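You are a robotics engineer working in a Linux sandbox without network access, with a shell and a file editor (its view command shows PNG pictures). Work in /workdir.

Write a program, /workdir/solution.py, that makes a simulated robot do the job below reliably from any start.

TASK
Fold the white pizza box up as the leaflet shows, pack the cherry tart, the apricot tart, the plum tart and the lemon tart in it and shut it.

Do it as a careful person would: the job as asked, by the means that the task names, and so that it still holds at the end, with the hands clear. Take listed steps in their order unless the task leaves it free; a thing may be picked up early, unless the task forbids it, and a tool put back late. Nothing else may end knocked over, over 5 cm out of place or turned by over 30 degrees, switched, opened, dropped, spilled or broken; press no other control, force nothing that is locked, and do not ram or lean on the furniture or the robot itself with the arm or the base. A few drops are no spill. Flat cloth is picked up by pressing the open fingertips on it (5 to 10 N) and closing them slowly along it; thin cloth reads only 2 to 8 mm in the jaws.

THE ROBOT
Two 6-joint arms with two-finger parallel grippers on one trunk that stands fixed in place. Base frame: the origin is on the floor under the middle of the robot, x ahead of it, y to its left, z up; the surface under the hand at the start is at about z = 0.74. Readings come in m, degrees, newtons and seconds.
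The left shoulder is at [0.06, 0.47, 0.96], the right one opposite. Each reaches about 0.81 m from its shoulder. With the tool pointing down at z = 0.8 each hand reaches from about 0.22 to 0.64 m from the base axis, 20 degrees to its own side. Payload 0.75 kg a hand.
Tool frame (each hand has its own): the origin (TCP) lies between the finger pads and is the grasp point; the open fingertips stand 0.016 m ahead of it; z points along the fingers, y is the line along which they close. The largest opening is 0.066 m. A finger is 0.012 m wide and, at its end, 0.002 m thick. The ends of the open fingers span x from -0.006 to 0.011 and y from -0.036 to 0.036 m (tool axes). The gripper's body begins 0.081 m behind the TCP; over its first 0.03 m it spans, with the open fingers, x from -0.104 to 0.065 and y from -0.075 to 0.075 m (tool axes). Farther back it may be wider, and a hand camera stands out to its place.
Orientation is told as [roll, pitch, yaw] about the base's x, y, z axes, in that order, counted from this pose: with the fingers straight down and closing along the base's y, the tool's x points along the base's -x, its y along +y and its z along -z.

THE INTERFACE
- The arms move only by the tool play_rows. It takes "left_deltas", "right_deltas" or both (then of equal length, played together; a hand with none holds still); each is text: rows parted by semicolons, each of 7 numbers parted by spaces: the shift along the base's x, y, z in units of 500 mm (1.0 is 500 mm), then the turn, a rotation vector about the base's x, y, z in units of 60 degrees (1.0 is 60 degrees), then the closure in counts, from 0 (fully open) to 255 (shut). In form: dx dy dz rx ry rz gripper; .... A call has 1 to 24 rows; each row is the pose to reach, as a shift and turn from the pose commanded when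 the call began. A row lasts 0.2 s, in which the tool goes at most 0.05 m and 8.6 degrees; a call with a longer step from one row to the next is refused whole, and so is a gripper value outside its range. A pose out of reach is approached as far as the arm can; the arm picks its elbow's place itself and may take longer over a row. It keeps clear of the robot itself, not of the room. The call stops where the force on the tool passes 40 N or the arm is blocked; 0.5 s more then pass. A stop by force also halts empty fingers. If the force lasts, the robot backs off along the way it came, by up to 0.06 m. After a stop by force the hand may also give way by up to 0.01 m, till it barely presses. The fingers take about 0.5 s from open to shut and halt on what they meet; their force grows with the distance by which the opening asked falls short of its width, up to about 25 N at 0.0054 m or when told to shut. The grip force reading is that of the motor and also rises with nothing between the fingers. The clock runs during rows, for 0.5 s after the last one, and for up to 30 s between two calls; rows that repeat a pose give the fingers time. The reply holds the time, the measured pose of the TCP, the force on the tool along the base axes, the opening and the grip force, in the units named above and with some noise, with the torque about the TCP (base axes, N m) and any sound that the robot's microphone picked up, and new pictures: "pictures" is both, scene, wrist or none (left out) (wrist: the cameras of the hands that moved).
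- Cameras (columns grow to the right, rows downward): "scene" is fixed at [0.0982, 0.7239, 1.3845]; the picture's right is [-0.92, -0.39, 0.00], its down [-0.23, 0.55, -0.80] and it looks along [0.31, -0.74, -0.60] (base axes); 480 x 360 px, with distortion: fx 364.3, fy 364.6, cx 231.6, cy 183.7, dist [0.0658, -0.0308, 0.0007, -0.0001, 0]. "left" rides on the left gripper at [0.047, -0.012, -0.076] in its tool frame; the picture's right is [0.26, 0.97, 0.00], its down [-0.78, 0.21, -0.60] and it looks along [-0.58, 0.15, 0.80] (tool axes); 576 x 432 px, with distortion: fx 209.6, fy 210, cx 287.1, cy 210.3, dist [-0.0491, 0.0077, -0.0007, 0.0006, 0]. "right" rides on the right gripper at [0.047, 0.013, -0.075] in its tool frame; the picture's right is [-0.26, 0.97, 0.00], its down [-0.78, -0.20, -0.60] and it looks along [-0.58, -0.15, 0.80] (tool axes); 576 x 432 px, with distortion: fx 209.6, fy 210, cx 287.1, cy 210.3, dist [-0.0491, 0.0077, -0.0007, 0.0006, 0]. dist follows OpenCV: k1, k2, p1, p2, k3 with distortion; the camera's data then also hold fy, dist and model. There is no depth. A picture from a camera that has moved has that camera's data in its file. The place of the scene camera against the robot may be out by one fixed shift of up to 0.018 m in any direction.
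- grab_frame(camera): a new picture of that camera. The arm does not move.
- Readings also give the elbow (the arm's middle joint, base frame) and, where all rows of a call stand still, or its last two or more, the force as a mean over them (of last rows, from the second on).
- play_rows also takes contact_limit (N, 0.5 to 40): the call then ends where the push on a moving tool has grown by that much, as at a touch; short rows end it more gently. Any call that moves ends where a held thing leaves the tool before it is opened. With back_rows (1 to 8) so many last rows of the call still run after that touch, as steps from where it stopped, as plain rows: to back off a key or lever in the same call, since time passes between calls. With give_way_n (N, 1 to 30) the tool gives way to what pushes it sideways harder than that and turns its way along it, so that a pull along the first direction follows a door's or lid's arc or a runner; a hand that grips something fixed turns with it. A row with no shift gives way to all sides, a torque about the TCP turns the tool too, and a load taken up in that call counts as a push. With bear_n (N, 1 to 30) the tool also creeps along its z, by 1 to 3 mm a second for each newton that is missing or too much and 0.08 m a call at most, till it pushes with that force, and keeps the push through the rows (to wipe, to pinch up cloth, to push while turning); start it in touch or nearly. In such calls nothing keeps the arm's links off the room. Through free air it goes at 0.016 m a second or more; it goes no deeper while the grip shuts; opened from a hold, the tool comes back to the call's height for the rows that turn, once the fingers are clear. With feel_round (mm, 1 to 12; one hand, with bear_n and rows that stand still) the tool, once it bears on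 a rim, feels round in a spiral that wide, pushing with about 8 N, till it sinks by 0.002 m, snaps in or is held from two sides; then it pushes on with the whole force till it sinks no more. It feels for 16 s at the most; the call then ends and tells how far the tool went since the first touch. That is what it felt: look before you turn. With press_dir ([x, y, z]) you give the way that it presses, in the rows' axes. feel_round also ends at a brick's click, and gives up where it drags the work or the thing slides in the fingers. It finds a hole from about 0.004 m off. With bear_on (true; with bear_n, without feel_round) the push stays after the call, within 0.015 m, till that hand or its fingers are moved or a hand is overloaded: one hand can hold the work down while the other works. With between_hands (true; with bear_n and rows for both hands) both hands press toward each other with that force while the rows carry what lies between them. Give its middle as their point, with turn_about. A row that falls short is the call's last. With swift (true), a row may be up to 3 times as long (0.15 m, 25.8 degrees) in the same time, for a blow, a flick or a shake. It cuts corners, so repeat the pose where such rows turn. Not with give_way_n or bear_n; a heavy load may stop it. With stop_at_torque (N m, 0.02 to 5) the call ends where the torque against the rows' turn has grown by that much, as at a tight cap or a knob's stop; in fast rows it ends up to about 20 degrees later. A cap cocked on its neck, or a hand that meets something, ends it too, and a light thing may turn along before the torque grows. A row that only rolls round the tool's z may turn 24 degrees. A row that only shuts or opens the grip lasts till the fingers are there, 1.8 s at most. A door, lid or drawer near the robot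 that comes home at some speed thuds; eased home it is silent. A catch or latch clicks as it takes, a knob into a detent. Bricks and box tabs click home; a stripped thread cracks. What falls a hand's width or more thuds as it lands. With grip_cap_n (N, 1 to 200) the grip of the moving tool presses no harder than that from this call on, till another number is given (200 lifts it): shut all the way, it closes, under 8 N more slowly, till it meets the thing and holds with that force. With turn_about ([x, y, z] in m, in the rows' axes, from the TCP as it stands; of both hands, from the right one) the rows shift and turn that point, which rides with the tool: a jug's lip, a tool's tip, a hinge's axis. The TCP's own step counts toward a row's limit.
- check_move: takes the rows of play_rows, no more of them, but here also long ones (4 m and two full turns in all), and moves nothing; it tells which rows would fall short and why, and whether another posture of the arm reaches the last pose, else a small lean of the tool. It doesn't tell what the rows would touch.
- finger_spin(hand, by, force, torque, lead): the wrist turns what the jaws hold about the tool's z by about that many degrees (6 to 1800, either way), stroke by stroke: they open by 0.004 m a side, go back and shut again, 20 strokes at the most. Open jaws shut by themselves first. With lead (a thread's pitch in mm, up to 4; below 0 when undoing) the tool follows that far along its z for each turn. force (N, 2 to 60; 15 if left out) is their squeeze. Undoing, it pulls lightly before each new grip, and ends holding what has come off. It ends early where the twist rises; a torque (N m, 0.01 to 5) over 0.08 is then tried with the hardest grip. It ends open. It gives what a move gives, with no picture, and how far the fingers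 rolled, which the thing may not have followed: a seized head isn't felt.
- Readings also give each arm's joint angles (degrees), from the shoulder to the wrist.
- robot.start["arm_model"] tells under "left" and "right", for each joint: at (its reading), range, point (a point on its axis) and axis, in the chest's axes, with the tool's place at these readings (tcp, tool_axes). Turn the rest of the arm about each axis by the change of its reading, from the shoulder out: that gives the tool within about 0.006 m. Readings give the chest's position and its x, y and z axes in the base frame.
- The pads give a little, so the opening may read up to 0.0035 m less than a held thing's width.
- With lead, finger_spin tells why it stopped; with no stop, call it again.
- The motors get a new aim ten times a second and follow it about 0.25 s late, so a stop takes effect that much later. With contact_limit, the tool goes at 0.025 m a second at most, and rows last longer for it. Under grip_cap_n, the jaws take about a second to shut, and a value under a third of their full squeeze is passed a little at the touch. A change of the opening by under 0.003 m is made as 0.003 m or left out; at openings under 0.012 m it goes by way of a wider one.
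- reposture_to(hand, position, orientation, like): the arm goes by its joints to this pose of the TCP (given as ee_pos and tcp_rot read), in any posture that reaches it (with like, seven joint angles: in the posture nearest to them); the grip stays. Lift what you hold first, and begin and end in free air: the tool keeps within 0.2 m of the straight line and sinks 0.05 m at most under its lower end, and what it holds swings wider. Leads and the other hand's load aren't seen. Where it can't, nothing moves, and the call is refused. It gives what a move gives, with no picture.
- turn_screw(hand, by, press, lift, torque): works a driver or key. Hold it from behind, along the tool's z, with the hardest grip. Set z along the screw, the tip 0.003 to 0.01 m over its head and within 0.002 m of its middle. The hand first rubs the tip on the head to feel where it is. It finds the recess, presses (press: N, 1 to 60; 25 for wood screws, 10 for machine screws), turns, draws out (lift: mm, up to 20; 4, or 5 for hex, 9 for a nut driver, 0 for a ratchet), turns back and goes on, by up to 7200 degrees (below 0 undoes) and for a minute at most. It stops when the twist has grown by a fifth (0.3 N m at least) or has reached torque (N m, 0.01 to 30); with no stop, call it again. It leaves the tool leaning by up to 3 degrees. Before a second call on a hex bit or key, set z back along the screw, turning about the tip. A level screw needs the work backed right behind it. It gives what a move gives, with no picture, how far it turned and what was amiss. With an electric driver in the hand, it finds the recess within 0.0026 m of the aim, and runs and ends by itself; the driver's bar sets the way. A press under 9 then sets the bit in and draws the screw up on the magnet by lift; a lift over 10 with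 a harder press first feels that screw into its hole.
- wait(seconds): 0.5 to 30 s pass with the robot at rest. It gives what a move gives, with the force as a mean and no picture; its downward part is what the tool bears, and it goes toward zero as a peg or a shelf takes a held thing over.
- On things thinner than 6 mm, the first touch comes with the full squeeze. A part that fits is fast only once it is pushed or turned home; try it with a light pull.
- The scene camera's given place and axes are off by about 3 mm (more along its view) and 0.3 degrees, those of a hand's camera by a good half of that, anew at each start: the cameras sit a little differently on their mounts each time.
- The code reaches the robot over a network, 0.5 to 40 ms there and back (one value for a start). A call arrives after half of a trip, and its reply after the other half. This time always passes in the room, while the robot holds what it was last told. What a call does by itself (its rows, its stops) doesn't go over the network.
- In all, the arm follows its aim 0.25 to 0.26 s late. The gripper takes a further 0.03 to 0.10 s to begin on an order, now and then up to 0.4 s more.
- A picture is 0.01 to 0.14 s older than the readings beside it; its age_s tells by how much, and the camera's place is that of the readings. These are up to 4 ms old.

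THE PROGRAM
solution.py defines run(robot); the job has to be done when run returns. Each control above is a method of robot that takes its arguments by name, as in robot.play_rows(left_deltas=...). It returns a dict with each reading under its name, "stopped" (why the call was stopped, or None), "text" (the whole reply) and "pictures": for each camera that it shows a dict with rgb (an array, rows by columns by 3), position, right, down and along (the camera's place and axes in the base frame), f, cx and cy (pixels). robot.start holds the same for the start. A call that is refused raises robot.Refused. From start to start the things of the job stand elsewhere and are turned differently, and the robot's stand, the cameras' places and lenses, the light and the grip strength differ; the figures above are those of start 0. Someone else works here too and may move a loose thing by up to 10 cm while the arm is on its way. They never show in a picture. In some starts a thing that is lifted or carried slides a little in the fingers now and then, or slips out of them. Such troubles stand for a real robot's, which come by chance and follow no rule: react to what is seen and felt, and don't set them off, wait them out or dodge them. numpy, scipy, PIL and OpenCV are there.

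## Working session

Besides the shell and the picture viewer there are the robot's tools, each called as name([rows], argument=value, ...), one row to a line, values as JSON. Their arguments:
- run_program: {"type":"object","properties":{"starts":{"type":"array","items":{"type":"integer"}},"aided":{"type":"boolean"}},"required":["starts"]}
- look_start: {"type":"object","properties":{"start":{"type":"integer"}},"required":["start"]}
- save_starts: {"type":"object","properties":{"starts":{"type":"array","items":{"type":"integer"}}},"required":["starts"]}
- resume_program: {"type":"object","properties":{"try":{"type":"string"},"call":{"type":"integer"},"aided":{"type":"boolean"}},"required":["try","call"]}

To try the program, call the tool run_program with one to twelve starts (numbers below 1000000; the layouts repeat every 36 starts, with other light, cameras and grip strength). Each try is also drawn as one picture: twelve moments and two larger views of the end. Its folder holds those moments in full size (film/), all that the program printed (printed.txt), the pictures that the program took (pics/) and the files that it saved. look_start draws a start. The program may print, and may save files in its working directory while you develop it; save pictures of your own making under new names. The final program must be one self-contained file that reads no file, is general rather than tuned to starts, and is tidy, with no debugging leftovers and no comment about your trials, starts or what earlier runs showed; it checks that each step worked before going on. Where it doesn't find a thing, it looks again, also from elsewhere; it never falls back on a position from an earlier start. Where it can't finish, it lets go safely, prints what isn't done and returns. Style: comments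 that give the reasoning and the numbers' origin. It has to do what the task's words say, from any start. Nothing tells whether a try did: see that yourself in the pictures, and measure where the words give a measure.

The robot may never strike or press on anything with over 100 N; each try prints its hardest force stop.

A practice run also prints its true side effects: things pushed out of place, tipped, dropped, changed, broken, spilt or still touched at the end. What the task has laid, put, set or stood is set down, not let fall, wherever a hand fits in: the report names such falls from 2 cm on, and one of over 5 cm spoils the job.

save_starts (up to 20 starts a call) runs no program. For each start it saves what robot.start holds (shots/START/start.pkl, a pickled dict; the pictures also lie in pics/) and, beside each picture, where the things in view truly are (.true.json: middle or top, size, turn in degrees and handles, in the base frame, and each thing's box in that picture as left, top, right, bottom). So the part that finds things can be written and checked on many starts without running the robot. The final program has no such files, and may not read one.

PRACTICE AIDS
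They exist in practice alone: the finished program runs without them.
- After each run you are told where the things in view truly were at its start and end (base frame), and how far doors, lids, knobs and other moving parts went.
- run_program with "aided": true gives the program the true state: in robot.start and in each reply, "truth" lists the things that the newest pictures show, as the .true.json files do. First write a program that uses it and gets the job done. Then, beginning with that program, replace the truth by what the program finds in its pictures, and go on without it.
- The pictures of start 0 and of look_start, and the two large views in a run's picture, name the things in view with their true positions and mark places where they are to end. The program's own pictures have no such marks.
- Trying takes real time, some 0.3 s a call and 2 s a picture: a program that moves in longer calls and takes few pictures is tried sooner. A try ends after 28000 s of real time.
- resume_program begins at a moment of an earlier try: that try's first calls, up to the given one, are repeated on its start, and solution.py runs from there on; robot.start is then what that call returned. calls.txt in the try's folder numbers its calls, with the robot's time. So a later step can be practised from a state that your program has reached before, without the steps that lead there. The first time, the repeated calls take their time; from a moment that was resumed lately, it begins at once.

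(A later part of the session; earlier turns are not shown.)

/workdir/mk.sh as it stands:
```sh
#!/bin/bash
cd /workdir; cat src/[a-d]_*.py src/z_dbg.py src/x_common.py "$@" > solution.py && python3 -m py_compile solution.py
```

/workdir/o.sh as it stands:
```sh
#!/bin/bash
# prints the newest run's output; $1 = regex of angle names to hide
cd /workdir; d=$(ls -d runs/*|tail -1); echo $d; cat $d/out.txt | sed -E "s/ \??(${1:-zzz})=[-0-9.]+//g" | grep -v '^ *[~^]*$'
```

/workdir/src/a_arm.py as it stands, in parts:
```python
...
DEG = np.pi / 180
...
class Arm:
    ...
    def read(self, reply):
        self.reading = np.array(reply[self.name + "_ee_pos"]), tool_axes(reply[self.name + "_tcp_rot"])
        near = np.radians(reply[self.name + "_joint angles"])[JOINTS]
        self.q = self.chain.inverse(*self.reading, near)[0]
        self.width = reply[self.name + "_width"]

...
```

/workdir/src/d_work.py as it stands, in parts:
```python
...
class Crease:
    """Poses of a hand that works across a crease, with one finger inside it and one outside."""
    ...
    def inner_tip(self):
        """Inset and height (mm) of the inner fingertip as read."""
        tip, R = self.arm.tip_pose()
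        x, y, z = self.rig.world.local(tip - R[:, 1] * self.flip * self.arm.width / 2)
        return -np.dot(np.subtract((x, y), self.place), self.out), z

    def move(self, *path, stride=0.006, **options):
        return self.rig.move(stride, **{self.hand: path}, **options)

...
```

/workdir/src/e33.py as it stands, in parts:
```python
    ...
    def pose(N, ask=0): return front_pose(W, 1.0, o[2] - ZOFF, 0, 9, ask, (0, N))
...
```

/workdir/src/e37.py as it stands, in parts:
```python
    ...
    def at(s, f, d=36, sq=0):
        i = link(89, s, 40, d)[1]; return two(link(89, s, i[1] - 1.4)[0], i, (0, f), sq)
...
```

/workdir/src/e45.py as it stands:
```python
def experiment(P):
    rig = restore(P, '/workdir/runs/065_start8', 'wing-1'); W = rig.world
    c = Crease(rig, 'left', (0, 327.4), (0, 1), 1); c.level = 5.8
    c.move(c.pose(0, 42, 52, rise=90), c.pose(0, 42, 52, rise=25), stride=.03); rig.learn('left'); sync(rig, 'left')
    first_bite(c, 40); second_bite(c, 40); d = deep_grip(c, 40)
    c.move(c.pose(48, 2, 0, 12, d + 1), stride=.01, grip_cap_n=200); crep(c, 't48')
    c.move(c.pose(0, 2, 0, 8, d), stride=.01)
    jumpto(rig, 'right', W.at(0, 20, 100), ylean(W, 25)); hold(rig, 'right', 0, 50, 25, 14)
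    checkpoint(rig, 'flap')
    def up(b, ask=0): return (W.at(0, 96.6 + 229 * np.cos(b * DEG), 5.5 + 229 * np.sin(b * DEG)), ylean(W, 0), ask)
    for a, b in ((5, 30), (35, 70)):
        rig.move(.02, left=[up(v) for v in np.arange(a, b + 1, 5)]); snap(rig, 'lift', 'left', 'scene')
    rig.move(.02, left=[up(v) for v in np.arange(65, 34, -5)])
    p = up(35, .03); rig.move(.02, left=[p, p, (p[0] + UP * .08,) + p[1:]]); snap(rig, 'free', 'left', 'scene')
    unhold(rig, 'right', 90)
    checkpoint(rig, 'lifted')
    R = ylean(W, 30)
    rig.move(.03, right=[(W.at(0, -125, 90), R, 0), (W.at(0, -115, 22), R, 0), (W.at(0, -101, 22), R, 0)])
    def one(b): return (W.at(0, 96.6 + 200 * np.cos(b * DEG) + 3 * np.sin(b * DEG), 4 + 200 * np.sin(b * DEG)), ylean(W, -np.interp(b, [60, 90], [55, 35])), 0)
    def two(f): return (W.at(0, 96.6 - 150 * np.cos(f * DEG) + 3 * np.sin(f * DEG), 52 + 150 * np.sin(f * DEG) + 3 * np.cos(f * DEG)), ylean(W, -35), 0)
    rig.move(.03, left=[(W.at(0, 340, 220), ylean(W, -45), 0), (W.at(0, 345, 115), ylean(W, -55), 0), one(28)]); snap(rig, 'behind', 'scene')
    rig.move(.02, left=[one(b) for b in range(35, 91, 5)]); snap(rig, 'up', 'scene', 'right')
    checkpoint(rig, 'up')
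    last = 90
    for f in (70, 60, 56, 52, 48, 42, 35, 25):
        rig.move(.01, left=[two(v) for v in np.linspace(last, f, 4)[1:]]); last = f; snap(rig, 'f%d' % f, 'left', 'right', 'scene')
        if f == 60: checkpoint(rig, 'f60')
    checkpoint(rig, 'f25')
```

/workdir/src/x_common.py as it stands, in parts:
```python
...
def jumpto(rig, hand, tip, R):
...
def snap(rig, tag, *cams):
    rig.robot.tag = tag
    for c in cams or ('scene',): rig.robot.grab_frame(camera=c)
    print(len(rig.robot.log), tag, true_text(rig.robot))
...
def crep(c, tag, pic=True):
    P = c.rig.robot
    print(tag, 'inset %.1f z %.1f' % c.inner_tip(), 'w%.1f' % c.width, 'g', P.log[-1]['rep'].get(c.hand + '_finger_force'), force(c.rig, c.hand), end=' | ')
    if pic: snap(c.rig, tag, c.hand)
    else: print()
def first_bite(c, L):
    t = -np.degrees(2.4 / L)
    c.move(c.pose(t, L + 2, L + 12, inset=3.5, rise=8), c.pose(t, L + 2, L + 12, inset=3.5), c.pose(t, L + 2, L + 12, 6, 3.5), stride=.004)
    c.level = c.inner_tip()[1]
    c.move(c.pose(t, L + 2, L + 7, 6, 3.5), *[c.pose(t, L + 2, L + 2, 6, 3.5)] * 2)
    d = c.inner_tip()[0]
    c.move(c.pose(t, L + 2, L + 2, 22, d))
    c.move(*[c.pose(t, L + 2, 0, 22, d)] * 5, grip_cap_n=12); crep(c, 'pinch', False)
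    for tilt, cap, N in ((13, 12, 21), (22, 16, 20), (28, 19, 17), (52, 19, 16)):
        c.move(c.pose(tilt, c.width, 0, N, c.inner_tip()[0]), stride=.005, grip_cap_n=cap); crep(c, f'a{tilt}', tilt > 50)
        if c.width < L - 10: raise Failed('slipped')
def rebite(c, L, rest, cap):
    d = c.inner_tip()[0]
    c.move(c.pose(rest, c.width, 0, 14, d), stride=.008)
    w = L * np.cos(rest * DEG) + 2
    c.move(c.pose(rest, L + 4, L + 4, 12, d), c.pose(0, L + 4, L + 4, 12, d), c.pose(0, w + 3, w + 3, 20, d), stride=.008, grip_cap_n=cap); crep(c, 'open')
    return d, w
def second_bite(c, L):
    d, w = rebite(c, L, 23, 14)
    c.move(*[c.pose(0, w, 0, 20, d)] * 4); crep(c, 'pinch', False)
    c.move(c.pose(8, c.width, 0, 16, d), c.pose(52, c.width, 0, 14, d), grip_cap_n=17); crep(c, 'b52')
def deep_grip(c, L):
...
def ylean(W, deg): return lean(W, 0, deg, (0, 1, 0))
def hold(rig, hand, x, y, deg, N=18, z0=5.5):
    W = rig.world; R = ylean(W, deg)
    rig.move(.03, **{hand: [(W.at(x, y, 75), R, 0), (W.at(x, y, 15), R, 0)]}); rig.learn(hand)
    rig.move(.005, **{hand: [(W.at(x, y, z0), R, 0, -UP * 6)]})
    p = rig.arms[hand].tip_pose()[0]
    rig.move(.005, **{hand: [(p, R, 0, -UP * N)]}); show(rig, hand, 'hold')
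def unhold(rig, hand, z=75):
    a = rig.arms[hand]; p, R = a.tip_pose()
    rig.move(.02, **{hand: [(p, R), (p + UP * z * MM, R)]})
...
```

```bash
cd /workdir; ./o.sh 'front|top|inner|fe.|wing.|flap'
```

```text
runs/067_start8
4 hold r tip [  1.  -30.2   5.9] lag [ 0.1  0.2 -0.3] F [ 5.   1.4 17.5] w0.0 q [43. 41. 93. 29. 32. 17.]
7 sync q0.40 off [-0.5  5.4] yaw-1.5 box(409.0 -49.0 741.0 y-1.0 t0.0) side+=89.7 be+=72.8 side-=89.8 be-=74.5
11 swept140 box(409.0 -49.0 741.0 y-1.0 t0.0) side+=89.7 be+=72.8 side-=89.8 be-=153.8
14 rest box(409.0 -49.0 741.0 y-1.0 t0.0) side+=89.7 be+=72.8 side-=89.7 be-=82.0
17 swept147 box(409.0 -49.0 741.0 y-1.0 t0.0) side+=89.7 be+=72.8 side-=89.7 be-=160.7
20 rest box(409.0 -49.0 741.0 y-1.0 t0.0) side+=89.7 be+=72.8 side-=89.7 be-=87.5
23 swept154 box(409.0 -49.0 741.0 y-1.0 t0.0) side+=89.7 be+=72.8 side-=89.7 be-=169.7
26 rest box(409.0 -49.0 741.0 y-1.0 t0.0) side+=89.7 be+=72.8 side-=89.7 be-=93.7
31 swept154 box(411.0 -49.0 741.0 y-2.0 t0.0) side+=89.4 be+=170.4 side-=89.7 be-=93.7
34 rest box(411.0 -49.0 741.0 y-2.0 t0.0) side+=89.4 be+=90.2 side-=89.7 be-=93.7
CHECKPOINT ears 35
```

```bash
cd /workdir
python3 - <<'E'
s=open('/workdir/src/e45.py').read()
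s=s.replace("'/workdir/runs/065_start8', 'wing-1'","'/workdir/runs/067_start8', 'ears'")
s=s.replace("    c = Crease(rig, 'left', (0, 327.4)","    unhold(rig, 'right', 90)\n    c = Crease(rig, 'left', (0, 327.4)")
s=s.replace("jumpto(rig, 'right', W.at(0, 20, 100), ylean(W, 25)); hold(rig, 'right', 0, 50, 25, 14)","hold(rig, 'right', 0, 50, 25, 14)")
s=s.replace("snap(rig, 'f%d' % f, 'left', 'right', 'scene')","snap(rig, 'f%d' % f, 'right', 'scene')")
open('/workdir/src/e47.py','w').write(s)
E
./mk.sh src/e47.py
```

```text
(no output)
```

resume_program(try="067_start8", call=474, aided=true)

```text
start 8: the program ran to its end; ended at 651 s after 70 calls; force stops 0; side effects: none; picture: runs/068_start8/film.png
truly, at the start (base frame, m): white pizza box middle [0.41, -0.125, 0.741], turned -2.0 degrees; cherry tart middle [0.361, 0.388, 0.751], turned -47.0 degrees; white pizza box inside top [0.41, -0.123, 0.743], turned -2.0 degrees; apricot tart middle [0.45, -0.415, 0.751], turned 57.0 degrees; plum tart middle [0.538, 0.393, 0.751], turned 169.0 degrees; lemon tart middle [0.56, -0.455, 0.751], turned -56.0 degrees; white pizza box inner wall middle [0.403, -0.3, 0.741], turned to 0.0 degrees (shut 90.0, open 0.0); white pizza box wall top middle [0.404, -0.273, 0.741], turned to -0.0 degrees (shut 90.0, open 0.0); white pizza box front wall middle [0.405, -0.246, 0.741], turned to -0.0 degrees (shut 90.0, open 0.0); white pizza box right front ear middle [0.52, -0.252, 0.741], turned to -0.0 degrees (shut 90.0, open 0.0); white pizza box left front ear middle [0.289, -0.243, 0.741], turned to -0.0 degrees (shut 90.0, open 0.0); white pizza box left back ear middle [0.299, -0.001, 0.741], turned to 0.0 degrees (shut 90.0, open 0.0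); white pizza box left lid wing middle [0.313, 0.118, 0.741], turned to 0.0 degrees (shut 90.0, open 0.0); white pizza box back wall middle [0.414, -0.004, 0.741], turned to -0.0 degrees (shut 90.0, open 0.0); white pizza box lid middle [0.418, 0.111, 0.741], turned to 0.0 degrees (shut 90.0, open 0.0); white pizza box right side middle [0.525, -0.129, 0.741], turned to 0.0 degrees (shut 90.0, open 0.0)
truly, at the end (base frame, m): white pizza box middle [0.416, -0.046, 0.741], turned -2.0 degrees; cherry tart middle [0.361, 0.388, 0.751], turned -47.0 degrees; white pizza box inside top [0.416, -0.044, 0.743], turned -2.0 degrees; plum tart middle [0.538, 0.393, 0.751], turned 169.0 degrees; lemon tart middle [0.56, -0.455, 0.751], turned -56.0 degrees; white pizza box front wall middle [0.413, -0.143, 0.766], turned to 89.4 degrees (shut 90.0, open 0.0); white pizza box wall top middle [0.413, -0.14, 0.789], turned to 92.7 degrees (shut 90.0, open 0.0); white pizza box inner wall middle [0.413, -0.136, 0.766], turned to 86.4 degrees (shut 90.0, open 0.0); white pizza box right front ear middle [0.475, -0.142, 0.766], turned to 89.6 degrees (shut 90.0, open 0.0); white pizza box left side middle [0.325, -0.043, 0.766], turned to 89.6 degrees (shut 90.0, open 0.0); white pizza box right side middle [0.508, -0.049, 0.766], turned to 89.5 degrees (shut 90.0, open 0.0); white pizza box left back ear middle [0.355, 0.048, 0.766], turned to 93.3 degrees (shut 90.0, open 0.0); white pizza box right back ear middle [0.484, 0.045, 0.766], turned to 89.7 degrees (shut 90.0, open 0.0); white pizza box back wall middle [0.421, 0.075, 0.742], turned to 0.3 degrees (shut 90.0, open 0.0); white pizza box lid middle [0.425, 0.19, 0.742], turned to -0.3 degrees (shut 90.0, open 0.0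); white pizza box left lid wing middle [0.335, 0.196, 0.76], turned to 80.5 degrees (shut 90.0, open 0.0)
truly, parts that move: white pizza box inner wall turns from 90 (shut) to 0 (open) degrees: 0 at the start, 0 to 86.4 on the way, 86.4 at the end; white pizza box wall top turns from 90 (shut) to 0 (open) degrees: -0 at the start, -0 to 92.9 on the way, 92.7 at the end; white pizza box front wall turns from 90 (shut) to 0 (open) degrees: -0 at the start, -0 to 89.4 on the way, 89.4 at the end; white pizza box right front ear turns from 90 (shut) to 0 (open) degrees: -0 at the start, -0 to 89.6 on the way, 89.6 at the end; white pizza box left front ear turns from 90 (shut) to 0 (open) degrees: -0 at the start, -0 to -0 on the way, -0 at the end; white pizza box left back ear turns from 90 (shut) to 0 (open) degrees: 0 at the start, 0 to 169.7 on the way, 93.3 at the end; white pizza box left lid wing turns from 90 (shut) to 0 (open) degrees: 0 at the start, 0 to 80.7 on the way, 80.5 at the end; white pizza box back wall turns from 90 (shut) to 0 (open) degrees: -0 at the start, -0 to 0.3 on the way, 0.3 at the end
```

```bash
cd /workdir; ./o.sh 'front|top|inner|fe.' | tail -n +11
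```

```text
open inset -11.8 z 5.7 w37.5 g 0.0 [ 5.2 -3.2 18.3] | 21 open box(416.0 -49.0 742.0 y-2.0 t0.0) lid=-0.4 side+=89.5 ?be+=89.8 wing+=80.5 side-=89.6 be-=93.4 wing-=80.5
deep inset -16.5 z 5.7 w0.0 g 20.6 [-1.4  2.1 18.5] | 23 deep box(416.0 -46.0 742.0 y-2.0 t0.0) lid=-0.4 side+=89.5 ?be+=89.8 wing+=80.5 side-=89.6 be-=93.3 wing-=80.5
t48 inset -16.4 z 6.3 w0.0 g 21.0 [-1.4  4.  13.2] | 25 t48 box(416.0 -46.0 742.0 y-2.0 t0.0) lid=-0.4 side+=89.5 ?be+=89.8 wing+=80.5 side-=89.6 be-=93.3 wing-=80.5
29 hold r tip [-0.7 48.9  6.8] lag [-0.8 -1.   0. ] F [ 5.4  5.5 12.3] w0.0 q [50. 50. 74. 20. 38. 34.]
CHECKPOINT flap 29
32 lift box(416.0 -46.0 741.0 y-2.0 t0.0) back=0.3 lid=-0.3 flap=9.3 side+=89.5 be+=89.7 wing+=80.5 side-=89.6 be-=93.3 ?wing-=80.5
35 lift box(416.0 -46.0 741.0 y-2.0 t0.0) back=0.3 lid=-0.3 ?flap=9.3 side+=89.5 be+=89.7 ?wing+=80.5 side-=89.6 be-=93.3 wing-=80.5
39 free box(416.0 -46.0 741.0 y-2.0 t0.0) back=0.3 lid=-0.3 ?flap=9.3 side+=89.5 be+=89.7 ?wing+=80.5 side-=89.6 be-=93.3 ?wing-=80.5
CHECKPOINT lifted 40
43 behind box(416.0 -46.0 741.0 y-2.0 t0.0) ?back=0.3 lid=-0.3 flap=9.3 side+=89.5 ?be+=89.7 wing+=80.5 side-=89.6 ?be-=93.3 wing-=80.5
46 up box(416.0 -46.0 741.0 y-2.0 t0.0) back=0.3 lid=-0.3 ?flap=9.3 side+=89.5 be+=89.7 wing+=80.5 side-=89.6 be-=93.3 wing-=80.5
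CHECKPOINT up 46
49 f70 box(416.0 -46.0 741.0 y-2.0 t0.0) back=0.3 lid=-0.3 ?flap=9.3 side+=89.5 be+=89.7 wing+=80.5 side-=89.6 be-=93.3 wing-=80.5
52 f60 box(416.0 -46.0 741.0 y-2.0 t0.0) back=0.3 lid=-0.3 ?flap=9.3 side+=89.5 be+=89.7 wing+=80.5 side-=89.6 be-=93.3 wing-=80.5
CHECKPOINT f60 52
55 f56 box(416.0 -46.0 741.0 y-2.0 t0.0) back=0.3 lid=-0.3 ?flap=9.3 side+=89.5 be+=89.7 wing+=80.5 side-=89.6 be-=93.3 wing-=80.5
58 f52 box(416.0 -46.0 741.0 y-2.0 t0.0) back=0.3 lid=-0.3 ?flap=9.3 side+=89.5 be+=89.7 wing+=80.5 side-=89.6 be-=93.3 wing-=80.5
61 f48 box(416.0 -46.0 741.0 y-2.0 t0.0) back=0.3 lid=-0.3 ?flap=9.3 side+=89.5 be+=89.7 wing+=80.5 side-=89.6 be-=93.3 wing-=80.5
64 f42 box(416.0 -46.0 741.0 y-2.0 t0.0) back=0.3 lid=-0.3 ?flap=9.3 side+=89.5 be+=89.7 wing+=80.5 side-=89.6 be-=93.3 wing-=80.5
67 f35 box(416.0 -46.0 741.0 y-2.0 t0.0) back=0.3 lid=-0.3 ?flap=9.3 side+=89.5 be+=89.7 wing+=80.5 side-=89.6 be-=93.3 wing-=80.5
70 f25 box(416.0 -46.0 741.0 y-2.0 t0.0) back=0.3 lid=-0.3 ?flap=9.3 side+=89.5 be+=89.7 ?wing+=80.5 side-=89.6 be-=93.3 wing-=80.5
CHECKPOINT f25 70
```

```bash
cd /workdir; ./o.sh 'front|top|inner|fe.|side.|be.|wing.' | head -n 10
```

```text
runs/068_start8
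3 sync q0.83 off [-0.4  6.3] yaw-2.6 box(411.0 -49.0 742.0 y-2.0 t0.0) flap=0.9
pinch inset 3.2 z 5.6 w42.5 g 11.3 [-8.   3.1 20.7] | 
a13 inset 0.3 z 6.0 w39.4 g 10.7 [-1.3  1.7 18.2] | 
a22 inset -1.2 z 6.1 w37.5 g 13.9 [-4.7  3.9 20.7] | 
a28 inset -1.3 z 6.3 w37.2 g 17.5 [-3.8  2.8 16.2] | 
a52 inset -0.7 z 7.2 w36.6 g 18.1 [-4.3  2.8 18.5] | 12 a52 box(411.0 -48.0 742.0 y-3.0 t0.0) flap=55.9
open inset -3.1 z 5.7 w40.9 g 0.4 [-0.4  0.7 19.2] | 15 open box(411.0 -51.0 742.0 y-3.0 t0.0) lid=-0.5 flap=0.4
pinch inset -7.4 z 5.8 w26.4 g 7.3 [ 2.5 -1.9 17.9] | 
b52 inset -12.3 z 9.4 w0.0 g 24.2 [-10.2  10.4   9.1] | 18 b52 box(412.0 -46.0 742.0 y-2.0 t0.0) flap=9.9
```

```bash
cd /workdir; python3 - <<'E'
s=open('/workdir/src/x_common.py').read()
s=s.replace("    c.move(c.pose(rest, L + 4, L + 4, 12, d), c.pose(0, L + 4, L + 4, 12, d), c.pose(0, w + 3, w + 3, 20, d), stride=.008, grip_cap_n=cap); crep(c, 'open')",
"    c.move(*[c.pose(rest, L + 7, L + 7, 10, d)] * 2, stride=.004, grip_cap_n=cap)\n    c.move(c.pose(0, L + 7, L + 7, 12, d), c.pose(0, w + 3, w + 3, 20, d), stride=.008); crep(c, 'open')")
open('/workdir/src/x_common.py','w').write(s)
E
./mk.sh src/e47.py
```

```text
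(no output)
```

resume_program(try="067_start8", call=474, aided=true)

```text
start 8: the program ran to its end; ended at 607 s after 24 calls; force stops 1, the hardest at 40 N; side effects: tart box flap is still touched; picture: runs/069_start8/film.png
truly, at the start (base frame, m): white pizza box middle [0.41, -0.125, 0.741], turned -2.0 degrees; cherry tart middle [0.361, 0.388, 0.751], turned -47.0 degrees; white pizza box inside top [0.41, -0.123, 0.743], turned -2.0 degrees; apricot tart middle [0.45, -0.415, 0.751], turned 57.0 degrees; plum tart middle [0.538, 0.393, 0.751], turned 169.0 degrees; lemon tart middle [0.56, -0.455, 0.751], turned -56.0 degrees; white pizza box inner wall middle [0.403, -0.3, 0.741], turned to 0.0 degrees (shut 90.0, open 0.0); white pizza box wall top middle [0.404, -0.273, 0.741], turned to -0.0 degrees (shut 90.0, open 0.0); white pizza box front wall middle [0.405, -0.246, 0.741], turned to -0.0 degrees (shut 90.0, open 0.0); white pizza box right front ear middle [0.52, -0.252, 0.741], turned to -0.0 degrees (shut 90.0, open 0.0); white pizza box left front ear middle [0.289, -0.243, 0.741], turned to -0.0 degrees (shut 90.0, open 0.0); white pizza box left back ear middle [0.299, -0.001, 0.741], turned to 0.0 degrees (shut 90.0, open 0.0); white pizza box left lid wing middle [0.313, 0.118, 0.741], turned to 0.0 degrees (shut 90.0, open 0.0); white pizza box back wall middle [0.414, -0.004, 0.741], turned to -0.0 degrees (shut 90.0, open 0.0); white pizza box lid middle [0.418, 0.111, 0.741], turned to 0.0 degrees (shut 90.0, open 0.0); white pizza box right side middle [0.525, -0.129, 0.741], turned to 0.0 degrees (shut 90.0, open 0.0)
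truly, at the end (base frame, m): white pizza box middle [0.412, -0.047, 0.742], turned -2.0 degrees; cherry tart middle [0.361, 0.388, 0.751], turned -47.0 degrees; white pizza box inside top [0.412, -0.045, 0.743], turned -2.0 degrees; apricot tart middle [0.451, -0.415, 0.751], turned 57.0 degrees; plum tart middle [0.538, 0.393, 0.751], turned 169.0 degrees; lemon tart middle [0.56, -0.455, 0.751], turned -56.0 degrees; white pizza box lid flap middle [0.427, 0.299, 0.749], turned to 23.1 degrees (shut 90.0, open 0.0); white pizza box wall top middle [0.408, -0.14, 0.789], turned to 92.7 degrees (shut 90.0, open 0.0); white pizza box inner wall middle [0.408, -0.136, 0.766], turned to 86.4 degrees (shut 90.0, open 0.0); white pizza box front wall middle [0.408, -0.143, 0.766], turned to 89.4 degrees (shut 90.0, open 0.0); white pizza box lid middle [0.422, 0.189, 0.741], turned to -0.0 degrees (shut 90.0, open 0.0); white pizza box left front ear middle [0.345, -0.137, 0.766], turned to 89.6 degrees (shut 90.0, open 0.0); white pizza box right side middle [0.503, -0.051, 0.766], turned to 89.5 degrees (shut 90.0, open 0.0); white pizza box left side middle [0.32, -0.043, 0.766], turned to 89.6 degrees (shut 90.0, open 0.0); white pizza box right lid wing middle [0.512, 0.189, 0.76], turned to 80.5 degrees (shut 90.0, open 0.0); white pizza box left lid wing middle [0.332, 0.196, 0.76], turned to 80.5 degrees (shut 90.0, open 0.0)
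truly, parts that move: white pizza box inner wall turns from 90 (shut) to 0 (open) degrees: 0 at the start, 0 to 86.4 on the way, 86.4 at the end; white pizza box wall top turns from 90 (shut) to 0 (open) degrees: -0 at the start, -0 to 92.8 on the way, 92.7 at the end; white pizza box front wall turns from 90 (shut) to 0 (open) degrees: -0 at the start, -0 to 89.4 on the way, 89.4 at the end; white pizza box right front ear turns from 90 (shut) to 0 (open) degrees: -0 at the start, -0 to 89.6 on the way, 89.6 at the end; white pizza box left front ear turns from 90 (shut) to 0 (open) degrees: -0 at the start, -0 to 89.6 on the way, 89.6 at the end; white pizza box left back ear turns from 90 (shut) to 0 (open) degrees: 0 at the start, 0 to 93.7 on the way, 93.7 at the end; white pizza box left lid wing turns from 90 (shut) to 0 (open) degrees: 0 at the start, 0 to 80.6 on the way, 80.5 at the end; white pizza box back wall turns from 90 (shut) to 0 (open) degrees: -0 at the start, -0 to -0 on the way, -0 at the end
```

```bash
cd /workdir; ./o.sh 'front|top|inner|fe.' | sed -E '1,14s/ \??(side.|be.|wing.)=[-0-9.]+//g'
```

```text
runs/069_start8
3 sync q0.67 off [-0.5  6.3] yaw-2.6 box(411.0 -49.0 742.0 y-2.0 t0.0) flap=0.9
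pinch inset 3.9 z 5.6 w43.4 g 11.3 [-7.7  3.2 22.2] | 
a13 inset 3.6 z 6.0 w42.8 g 12.2 [-2.1  1.6 18.8] | 
a22 inset -1.4 z 6.5 w37.2 g 14.3 [ 2.7  0.9 20. ] | 
a28 inset -1.5 z 6.5 w37.2 g 18.2 [-0.9 -2.2 16.9] | 
a52 inset -1.0 z 7.1 w36.6 g 17.0 [-5.6  5.8 20.4] | 12 a52 box(411.0 -48.0 742.0 y-2.0 t0.0) flap=56.0
open inset -1.8 z 6.2 w42.8 g 0.2 [-5.5  2.6 17.3] | 16 open box(411.0 -51.0 742.0 y-3.0 t0.0) flap=7.5
pinch inset -3.6 z 6.0 w34.4 g 11.9 [ 8.6 -3.9 18.3] | 
b52 inset -0.8 z 9.2 w34.1 g 14.6 [-0.9  0.8 18.5] | 19 b52 box(412.0 -50.0 741.0 y-2.0 t0.0) flap=56.4
open inset -3.0 z 5.7 w37.5 g 0.1 [ 6.5 -0.9 20. ] | 23 open box(412.0 -46.0 741.0 y-2.0 t0.0) flap=21.3
24 STOPPED stopped in row 10 (left hand): the force on the tool passed its limit at 40 N (the readings are from after the stop); the commanded pose is now the measured one
Traceback (most recent call last):
  File "solution.py", line 781, in run
    try: experiment(P)
  File "solution.py", line 952, in experiment
    first_bite(c, 40); second_bite(c, 40); d = deep_grip(c, 40)
  File "solution.py", line 861, in deep_grip
    c.move(*[c.pose(0, v, v - 3, 18, d) for v in np.linspace(w, 3, 10)], *[c.pose(0, 2, 0, 18, d)] * 2); crep(c, 'deep')
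  File "solution.py", line 716, in move
    return self.rig.move(stride, **{self.hand: path}, **options)
  File "solution.py", line 671, in move
    return self.play({hand: self.track(hand, path, stride) for hand, path in paths.items() if path}, **options)
  File "solution.py", line 649, in play
    raise Halted(reply["stopped"] or "out of reach")
<run_path>.Halted: stopped in row 10 (left hand): the force on the tool passed its limit at 40 N (the readings are from after the stop); the commanded pose is now the measured one
```

```bash
cd /workdir
python3 - <<'E'
s=open('/workdir/src/x_common.py').read()
a=s.index("def rebite"); b=s.index("def second_bite")
s=s[:a]+'''def rebite(c, L, rest, cap):
    d = c.inner_tip()[0]
    c.move(c.pose(rest, c.width, 0, 8, d), c.pose(rest, c.width, 0, 0, d + 1, 2), stride=.008)
    w = L * np.cos(rest * DEG) + 5; d += 3.5
    c.move(*[c.pose(rest, L + 10, L + 10, 0, d, 3)] * 2, c.pose(0, L + 10, L + 10, 0, d, 3), c.pose(0, L + 10, L + 10, 6, d), c.pose(0, w + 3, w + 3, 20, d), stride=.006, grip_cap_n=cap); crep(c, 'open')
    return c.inner_tip()[0], w
'''+s[b:]
s=s.replace("    c.move(c.pose(8, c.width, 0, 16, d), c.pose(52, c.width, 0, 14, d), grip_cap_n=17)","    d = c.inner_tip()[0]\n    c.move(c.pose(8, c.width, 0, 16, d), c.pose(52, c.width, 0, 14, d), grip_cap_n=17)")
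s=s.replace("c.pose(0, v, v - 3, 18, d) for v in np.linspace(w, 3, 10)], *[c.pose(0, 2, 0, 18, d)] * 2); crep(c, 'deep')\n    return d","c.pose(0, v, v - 3, 16, d - 2) for v in np.linspace(w, 3, 10)], *[c.pose(0, 2, 0, 16, d - 2)] * 2); crep(c, 'deep')\n    return c.inner_tip()[0]")
open('/workdir/src/x_common.py','w').write(s)
E
./mk.sh src/e47.py
```

```text
(no output)
```

resume_program(try="067_start8", call=474, aided=true)

```text
start 8: the program ran to its end; ended at 590 s after 13 calls; force stops 0; side effects: none; picture: runs/070_start8/film.png
truly, at the start (base frame, m): white pizza box middle [0.41, -0.125, 0.741], turned -2.0 degrees; cherry tart middle [0.361, 0.388, 0.751], turned -47.0 degrees; white pizza box inside top [0.41, -0.123, 0.743], turned -2.0 degrees; apricot tart middle [0.45, -0.415, 0.751], turned 57.0 degrees; plum tart middle [0.538, 0.393, 0.751], turned 169.0 degrees; lemon tart middle [0.56, -0.455, 0.751], turned -56.0 degrees; white pizza box inner wall middle [0.403, -0.3, 0.741], turned to 0.0 degrees (shut 90.0, open 0.0); white pizza box wall top middle [0.404, -0.273, 0.741], turned to -0.0 degrees (shut 90.0, open 0.0); white pizza box front wall middle [0.405, -0.246, 0.741], turned to -0.0 degrees (shut 90.0, open 0.0); white pizza box right front ear middle [0.52, -0.252, 0.741], turned to -0.0 degrees (shut 90.0, open 0.0); white pizza box left front ear middle [0.289, -0.243, 0.741], turned to -0.0 degrees (shut 90.0, open 0.0); white pizza box left back ear middle [0.299, -0.001, 0.741], turned to 0.0 degrees (shut 90.0, open 0.0); white pizza box left lid wing middle [0.313, 0.118, 0.741], turned to 0.0 degrees (shut 90.0, open 0.0); white pizza box back wall middle [0.414, -0.004, 0.741],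 turned to -0.0 degrees (shut 90.0, open 0.0); white pizza box lid middle [0.418, 0.111, 0.741], turned to 0.0 degrees (shut 90.0, open 0.0); white pizza box right side middle [0.525, -0.129, 0.741], turned to 0.0 degrees (shut 90.0, open 0.0)
truly, at the end (base frame, m): white pizza box middle [0.409, -0.059, 0.741], turned -3.0 degrees; cherry tart middle [0.361, 0.388, 0.751], turned -47.0 degrees; white pizza box inside top [0.409, -0.057, 0.743], turned -3.0 degrees; apricot tart middle [0.451, -0.415, 0.751], turned 57.0 degrees; plum tart middle [0.538, 0.393, 0.751], turned 169.0 degrees; lemon tart middle [0.56, -0.455, 0.751], turned -56.0 degrees; white pizza box lid flap middle [0.428, 0.286, 0.749], turned to 21.4 degrees (shut 90.0, open 0.0); white pizza box wall top middle [0.403, -0.153, 0.789], turned to 92.8 degrees (shut 90.0, open 0.0); white pizza box inner wall middle [0.404, -0.149, 0.766], turned to 86.4 degrees (shut 90.0, open 0.0); white pizza box front wall middle [0.403, -0.156, 0.766], turned to 89.4 degrees (shut 90.0, open 0.0); white pizza box lid middle [0.422, 0.177, 0.741], turned to -0.0 degrees (shut 90.0, open 0.0); white pizza box right side middle [0.5, -0.064, 0.766], turned to 89.5 degrees (shut 90.0, open 0.0); white pizza box left front ear middle [0.341, -0.149, 0.766], turned to 89.6 degrees (shut 90.0, open 0.0); white pizza box left side middle [0.317, -0.054, 0.766], turned to 89.7 degrees (shut 90.0, open 0.0); white pizza box right lid wing middle [0.512, 0.175, 0.76], turned to 80.5 degrees (shut 90.0, open 0.0); white pizza box left lid wing middle [0.332, 0.185, 0.76], turned to 80.5 degrees (shut 90.0, open 0.0)
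truly, parts that move: white pizza box inner wall turns from 90 (shut) to 0 (open) degrees: 0 at the start, 0 to 86.4 on the way, 86.4 at the end; white pizza box wall top turns from 90 (shut) to 0 (open) degrees: -0 at the start, -0 to 92.8 on the way, 92.8 at the end; white pizza box front wall turns from 90 (shut) to 0 (open) degrees: -0 at the start, -0 to 89.4 on the way, 89.4 at the end; white pizza box right front ear turns from 90 (shut) to 0 (open) degrees: -0 at the start, -0 to 89.6 on the way, 89.6 at the end; white pizza box left front ear turns from 90 (shut) to 0 (open) degrees: -0 at the start, -0 to 89.6 on the way, 89.6 at the end; white pizza box left back ear turns from 90 (shut) to 0 (open) degrees: 0 at the start, 0 to 93.7 on the way, 93.7 at the end; white pizza box left lid wing turns from 90 (shut) to 0 (open) degrees: 0 at the start, 0 to 80.6 on the way, 80.5 at the end; white pizza box back wall turns from 90 (shut) to 0 (open) degrees: -0 at the start, -0 to -0 on the way, -0 at the end
```

```bash
cd /workdir; ./o.sh 'front|top|inner|fe.' | sed -E '1,14s/ \??(side.|be.|wing.)=[-0-9.]+//g'
```

```text
runs/070_start8
3 sync q0.67 off [-0.5  6.3] yaw-2.6 box(411.0 -49.0 742.0 y-2.0 t0.0) flap=0.9
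pinch inset 3.9 z 5.5 w43.4 g 11.3 [-7.7  3.2 22.2] | 
a13 inset 3.5 z 6.0 w42.8 g 12.2 [-1.7  1.3 18.7] | 
a22 inset -1.3 z 6.5 w37.2 g 15.0 [-1.8  3.3 20. ] | 
a28 inset -1.4 z 6.6 w37.2 g 18.2 [ 0.2 -2.6 18.5] | 
a52 inset -0.9 z 7.2 w36.3 g 16.5 [-10.4   9.7  21.8] | 12 a52 box(411.0 -48.0 742.0 y-2.0 t0.0) flap=56.2
13 STOPPED stopped in row 10 (left hand): the held thing left the tool; the commanded pose is now the measured one
Traceback (most recent call last):
  File "solution.py", line 781, in run
    try: experiment(P)
  File "solution.py", line 952, in experiment
    first_bite(c, 40); second_bite(c, 40); d = deep_grip(c, 40)
  File "solution.py", line 855, in second_bite
    d, w = rebite(c, L, 23, 14)
  File "solution.py", line 850, in rebite
    c.move(c.pose(rest, c.width, 0, 8, d), c.pose(rest, c.width, 0, 0, d + 1, 2), stride=.008)
  File "solution.py", line 716, in move
    return self.rig.move(stride, **{self.hand: path}, **options)
  File "solution.py", line 671, in move
    return self.play({hand: self.track(hand, path, stride) for hand, path in paths.items() if path}, **options)
  File "solution.py", line 649, in play
    raise Halted(reply["stopped"] or "out of reach")
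<run_path>.Halted: stopped in row 10 (left hand): the held thing left the tool; the commanded pose is now the measured one
```

```bash
cd /workdir; python3 - <<'E'
s=open('/workdir/src/x_common.py').read()
s=s.replace("    c.move(c.pose(rest, c.width, 0, 8, d), c.pose(rest, c.width, 0, 0, d + 1, 2), stride=.008)\n","    v = c.width\n    c.move(c.pose(rest + 5, v, 0, 14, d), *[c.pose(rest + 5, v + 2, v + 4, 10, d)] * 2, c.pose(rest, v + 4, v + 4, 0, d + 1, 2), stride=.008)\n")
open('/workdir/src/x_common.py','w').write(s)
E
./mk.sh src/e47.py
```

```text
(no output)
```

resume_program(try="067_start8", call=474, aided=true)

```text
start 8: the program ran to its end; ended at 654 s after 70 calls; force stops 0; side effects: tart box front is still touched; picture: runs/071_start8/film.png
truly, at the start (base frame, m): white pizza box middle [0.41, -0.125, 0.741], turned -2.0 degrees; cherry tart middle [0.361, 0.388, 0.751], turned -47.0 degrees; white pizza box inside top [0.41, -0.123, 0.743], turned -2.0 degrees; apricot tart middle [0.45, -0.415, 0.751], turned 57.0 degrees; plum tart middle [0.538, 0.393, 0.751], turned 169.0 degrees; lemon tart middle [0.56, -0.455, 0.751], turned -56.0 degrees; white pizza box inner wall middle [0.403, -0.3, 0.741], turned to 0.0 degrees (shut 90.0, open 0.0); white pizza box wall top middle [0.404, -0.273, 0.741], turned to -0.0 degrees (shut 90.0, open 0.0); white pizza box front wall middle [0.405, -0.246, 0.741], turned to -0.0 degrees (shut 90.0, open 0.0); white pizza box right front ear middle [0.52, -0.252, 0.741], turned to -0.0 degrees (shut 90.0, open 0.0); white pizza box left front ear middle [0.289, -0.243, 0.741], turned to -0.0 degrees (shut 90.0, open 0.0); white pizza box left back ear middle [0.299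, -0.001, 0.741], turned to 0.0 degrees (shut 90.0, open 0.0); white pizza box left lid wing middle [0.313, 0.118, 0.741], turned to 0.0 degrees (shut 90.0, open 0.0); white pizza box back wall middle [0.414, -0.004, 0.741], turned to -0.0 degrees (shut 90.0, open 0.0); white pizza box lid middle [0.418, 0.111, 0.741], turned to 0.0 degrees (shut 90.0, open 0.0); white pizza box right side middle [0.525, -0.129, 0.741], turned to 0.0 degrees (shut 90.0, open 0.0)
truly, at the end (base frame, m): white pizza box middle [0.412, -0.051, 0.742], turned -2.0 degrees; cherry tart middle [0.361, 0.388, 0.751], turned -47.0 degrees; white pizza box inside top [0.412, -0.049, 0.744], turned -2.0 degrees; plum tart middle [0.538, 0.393, 0.751], turned 169.0 degrees; lemon tart middle [0.56, -0.455, 0.751], turned -56.0 degrees; white pizza box front wall middle [0.408, -0.147, 0.768], turned to 89.4 degrees (shut 90.0, open 0.0); white pizza box inner wall middle [0.408, -0.14, 0.767], turned to 86.4 degrees (shut 90.0, open 0.0); white pizza box wall top middle [0.408, -0.143, 0.791], turned to 92.7 degrees (shut 90.0, open 0.0); white pizza box right side middle [0.503, -0.054, 0.767], turned to 89.5 degrees (shut 90.0, open 0.0); white pizza box left side middle [0.32, -0.047, 0.767], turned to 89.6 degrees (shut 90.0, open 0.0); white pizza box right back ear middle [0.48, 0.041, 0.766], turned to 89.7 degrees (shut 90.0, open 0.0); white pizza box left back ear middle [0.35, 0.044, 0.766], turned to 93.3 degrees (shut 90.0, open 0.0); white pizza box back wall middle [0.416, 0.07, 0.745], turned to 8.9 degrees (shut 90.0, open 0.0); white pizza box lid middle [0.42, 0.182, 0.772], turned to 6.6 degrees (shut 90.0, open 0.0); white pizza box right lid wing middle [0.51, 0.177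, 0.791], turned to 80.5 degrees (shut 90.0, open 0.0); white pizza box left lid wing middle [0.33, 0.184, 0.791], turned to 80.5 degrees (shut 90.0, open 0.0)
truly, parts that move: white pizza box inner wall turns from 90 (shut) to 0 (open) degrees: 0 at the start, 0 to 86.4 on the way, 86.4 at the end; white pizza box wall top turns from 90 (shut) to 0 (open) degrees: -0 at the start, -0 to 92.8 on the way, 92.7 at the end; white pizza box front wall turns from 90 (shut) to 0 (open) degrees: -0 at the start, -0 to 89.4 on the way, 89.4 at the end; white pizza box right front ear turns from 90 (shut) to 0 (open) degrees: -0 at the start, -0 to 89.6 on the way, 89.6 at the end; white pizza box left front ear turns from 90 (shut) to 0 (open) degrees: -0 at the start, -0 to -0 on the way, -0 at the end; white pizza box left back ear turns from 90 (shut) to 0 (open) degrees: 0 at the start, 0 to 93.7 on the way, 93.3 at the end; white pizza box left lid wing turns from 90 (shut) to 0 (open) degrees: 0 at the start, 0 to 80.6 on the way, 80.5 at the end; white pizza box back wall turns from 90 (shut) to 0 (open) degrees: -0 at the start, -0 to 48.4 on the way, 8.9 at the end
```

```bash
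cd /workdir; ./o.sh 'front|top|inner|fe.' | sed -E '1,14s/ \??(side.|be.|wing.)=[-0-9.]+//g' | tail -n +7
```

```text
a52 inset -0.9 z 7.3 w36.3 g 18.0 [-8.4  6.4 20. ] | 12 a52 box(411.0 -48.0 742.0 y-3.0 t0.0) flap=56.4
open inset 2.1 z 5.6 w45.0 g 0.2 [-3.8  1.9 16.9] | 15 open box(411.0 -48.0 741.0 y-3.0 t0.0) flap=26.6
pinch inset 1.2 z 5.7 w36.0 g 11.9 [-2.1 -1.  16.4] | 
b52 inset -0.1 z 12.0 w26.4 g 14.3 [-6.7  4.3 20.4] | 18 b52 box(411.0 -48.0 742.0 y-3.0 t0.0) flap=85.1
open inset 3.4 z 5.6 w40.9 g 0.5 [-3.5  1.4 18.4] | 21 open box(412.0 -51.0 742.0 y-3.0 t0.0) flap=38.0
deep inset -0.4 z 5.2 w2.2 g 19.3 [-1.8  1.8 18.7] | 23 deep box(412.0 -47.0 742.0 y-3.0 t0.0) flap=87.0
t48 inset -0.3 z 6.2 w2.2 g 30.8 [-14.   16.5  15.3] | 25 t48 box(412.0 -47.0 742.0 y-3.0 t0.0) flap=129.8
29 hold r tip [ 0.1 48.   6.8] lag [-0.3  0.1 -0.1] F [ 4.3  1.4 12.6] w0.0 q [49. 50. 74. 20. 37. 33.]
CHECKPOINT flap 29
32 lift box(412.0 -48.0 741.0 y-2.0 t0.0) back=19.5 lid=12.4 flap=58.3 side+=89.5 be+=89.8 wing+=80.5 side-=89.6 be-=93.3 wing-=80.5
35 lift box(412.0 -48.0 741.0 y-2.0 t0.0) back=48.4 lid=26.0 flap=16.5 side+=89.5 be+=89.8 wing+=80.5 ?side-=89.6 be-=93.3 wing-=80.5
39 free box(412.0 -48.0 741.0 y-2.0 t0.0) back=11.0 lid=7.3 flap=52.8 side+=89.5 be+=89.8 wing+=80.5 side-=89.6 be-=93.3 ?wing-=80.5
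CHECKPOINT lifted 40
43 behind box(412.0 -52.0 742.0 y-2.0 t0.0) back=9.1 lid=10.9 flap=131.0 side+=89.5 ?be+=89.8 wing+=80.5 side-=89.6 ?be-=93.3 wing-=80.5
46 up box(412.0 -51.0 742.0 y-2.0 t0.0) back=8.9 lid=6.6 flap=65.4 side+=89.5 be+=89.7 wing+=80.5 side-=89.6 be-=93.3 wing-=80.5
CHECKPOINT up 46
49 f70 box(412.0 -51.0 742.0 y-2.0 t0.0) back=8.9 lid=6.6 flap=65.4 side+=89.5 be+=89.7 wing+=80.5 side-=89.6 be-=93.3 wing-=80.5
52 f60 box(412.0 -51.0 742.0 y-2.0 t0.0) back=8.9 lid=6.6 flap=65.4 side+=89.5 be+=89.7 wing+=80.5 side-=89.6 be-=93.3 wing-=80.5
CHECKPOINT f60 52
55 f56 box(412.0 -51.0 742.0 y-2.0 t0.0) back=8.9 lid=6.6 flap=65.4 side+=89.5 be+=89.7 wing+=80.5 side-=89.6 be-=93.3 wing-=80.5
58 f52 box(412.0 -51.0 742.0 y-2.0 t1.0) back=8.9 lid=6.6 flap=65.4 side+=89.5 be+=89.7 wing+=80.5 side-=89.6 be-=93.3 wing-=80.5
61 f48 box(412.0 -51.0 742.0 y-2.0 t1.0) back=8.9 lid=6.6 flap=65.4 side+=89.5 be+=89.7 wing+=80.5 side-=89.6 be-=93.3 wing-=80.5
64 f42 box(412.0 -51.0 742.0 y-2.0 t1.0) back=8.9 lid=6.6 flap=65.4 side+=89.5 be+=89.7 wing+=80.5 side-=89.6 be-=93.3 wing-=80.5
67 f35 box(412.0 -51.0 742.0 y-2.0 t1.0) back=8.9 lid=6.6 ?flap=65.4 side+=89.5 be+=89.7 wing+=80.5 side-=89.6 be-=93.3 wing-=80.5
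70 f25 box(412.0 -51.0 742.0 y-2.0 t1.0) back=8.9 lid=6.6 ?flap=65.4 side+=89.5 be+=89.7 wing+=80.5 side-=89.6 be-=93.3 wing-=80.5
CHECKPOINT f25 70
```

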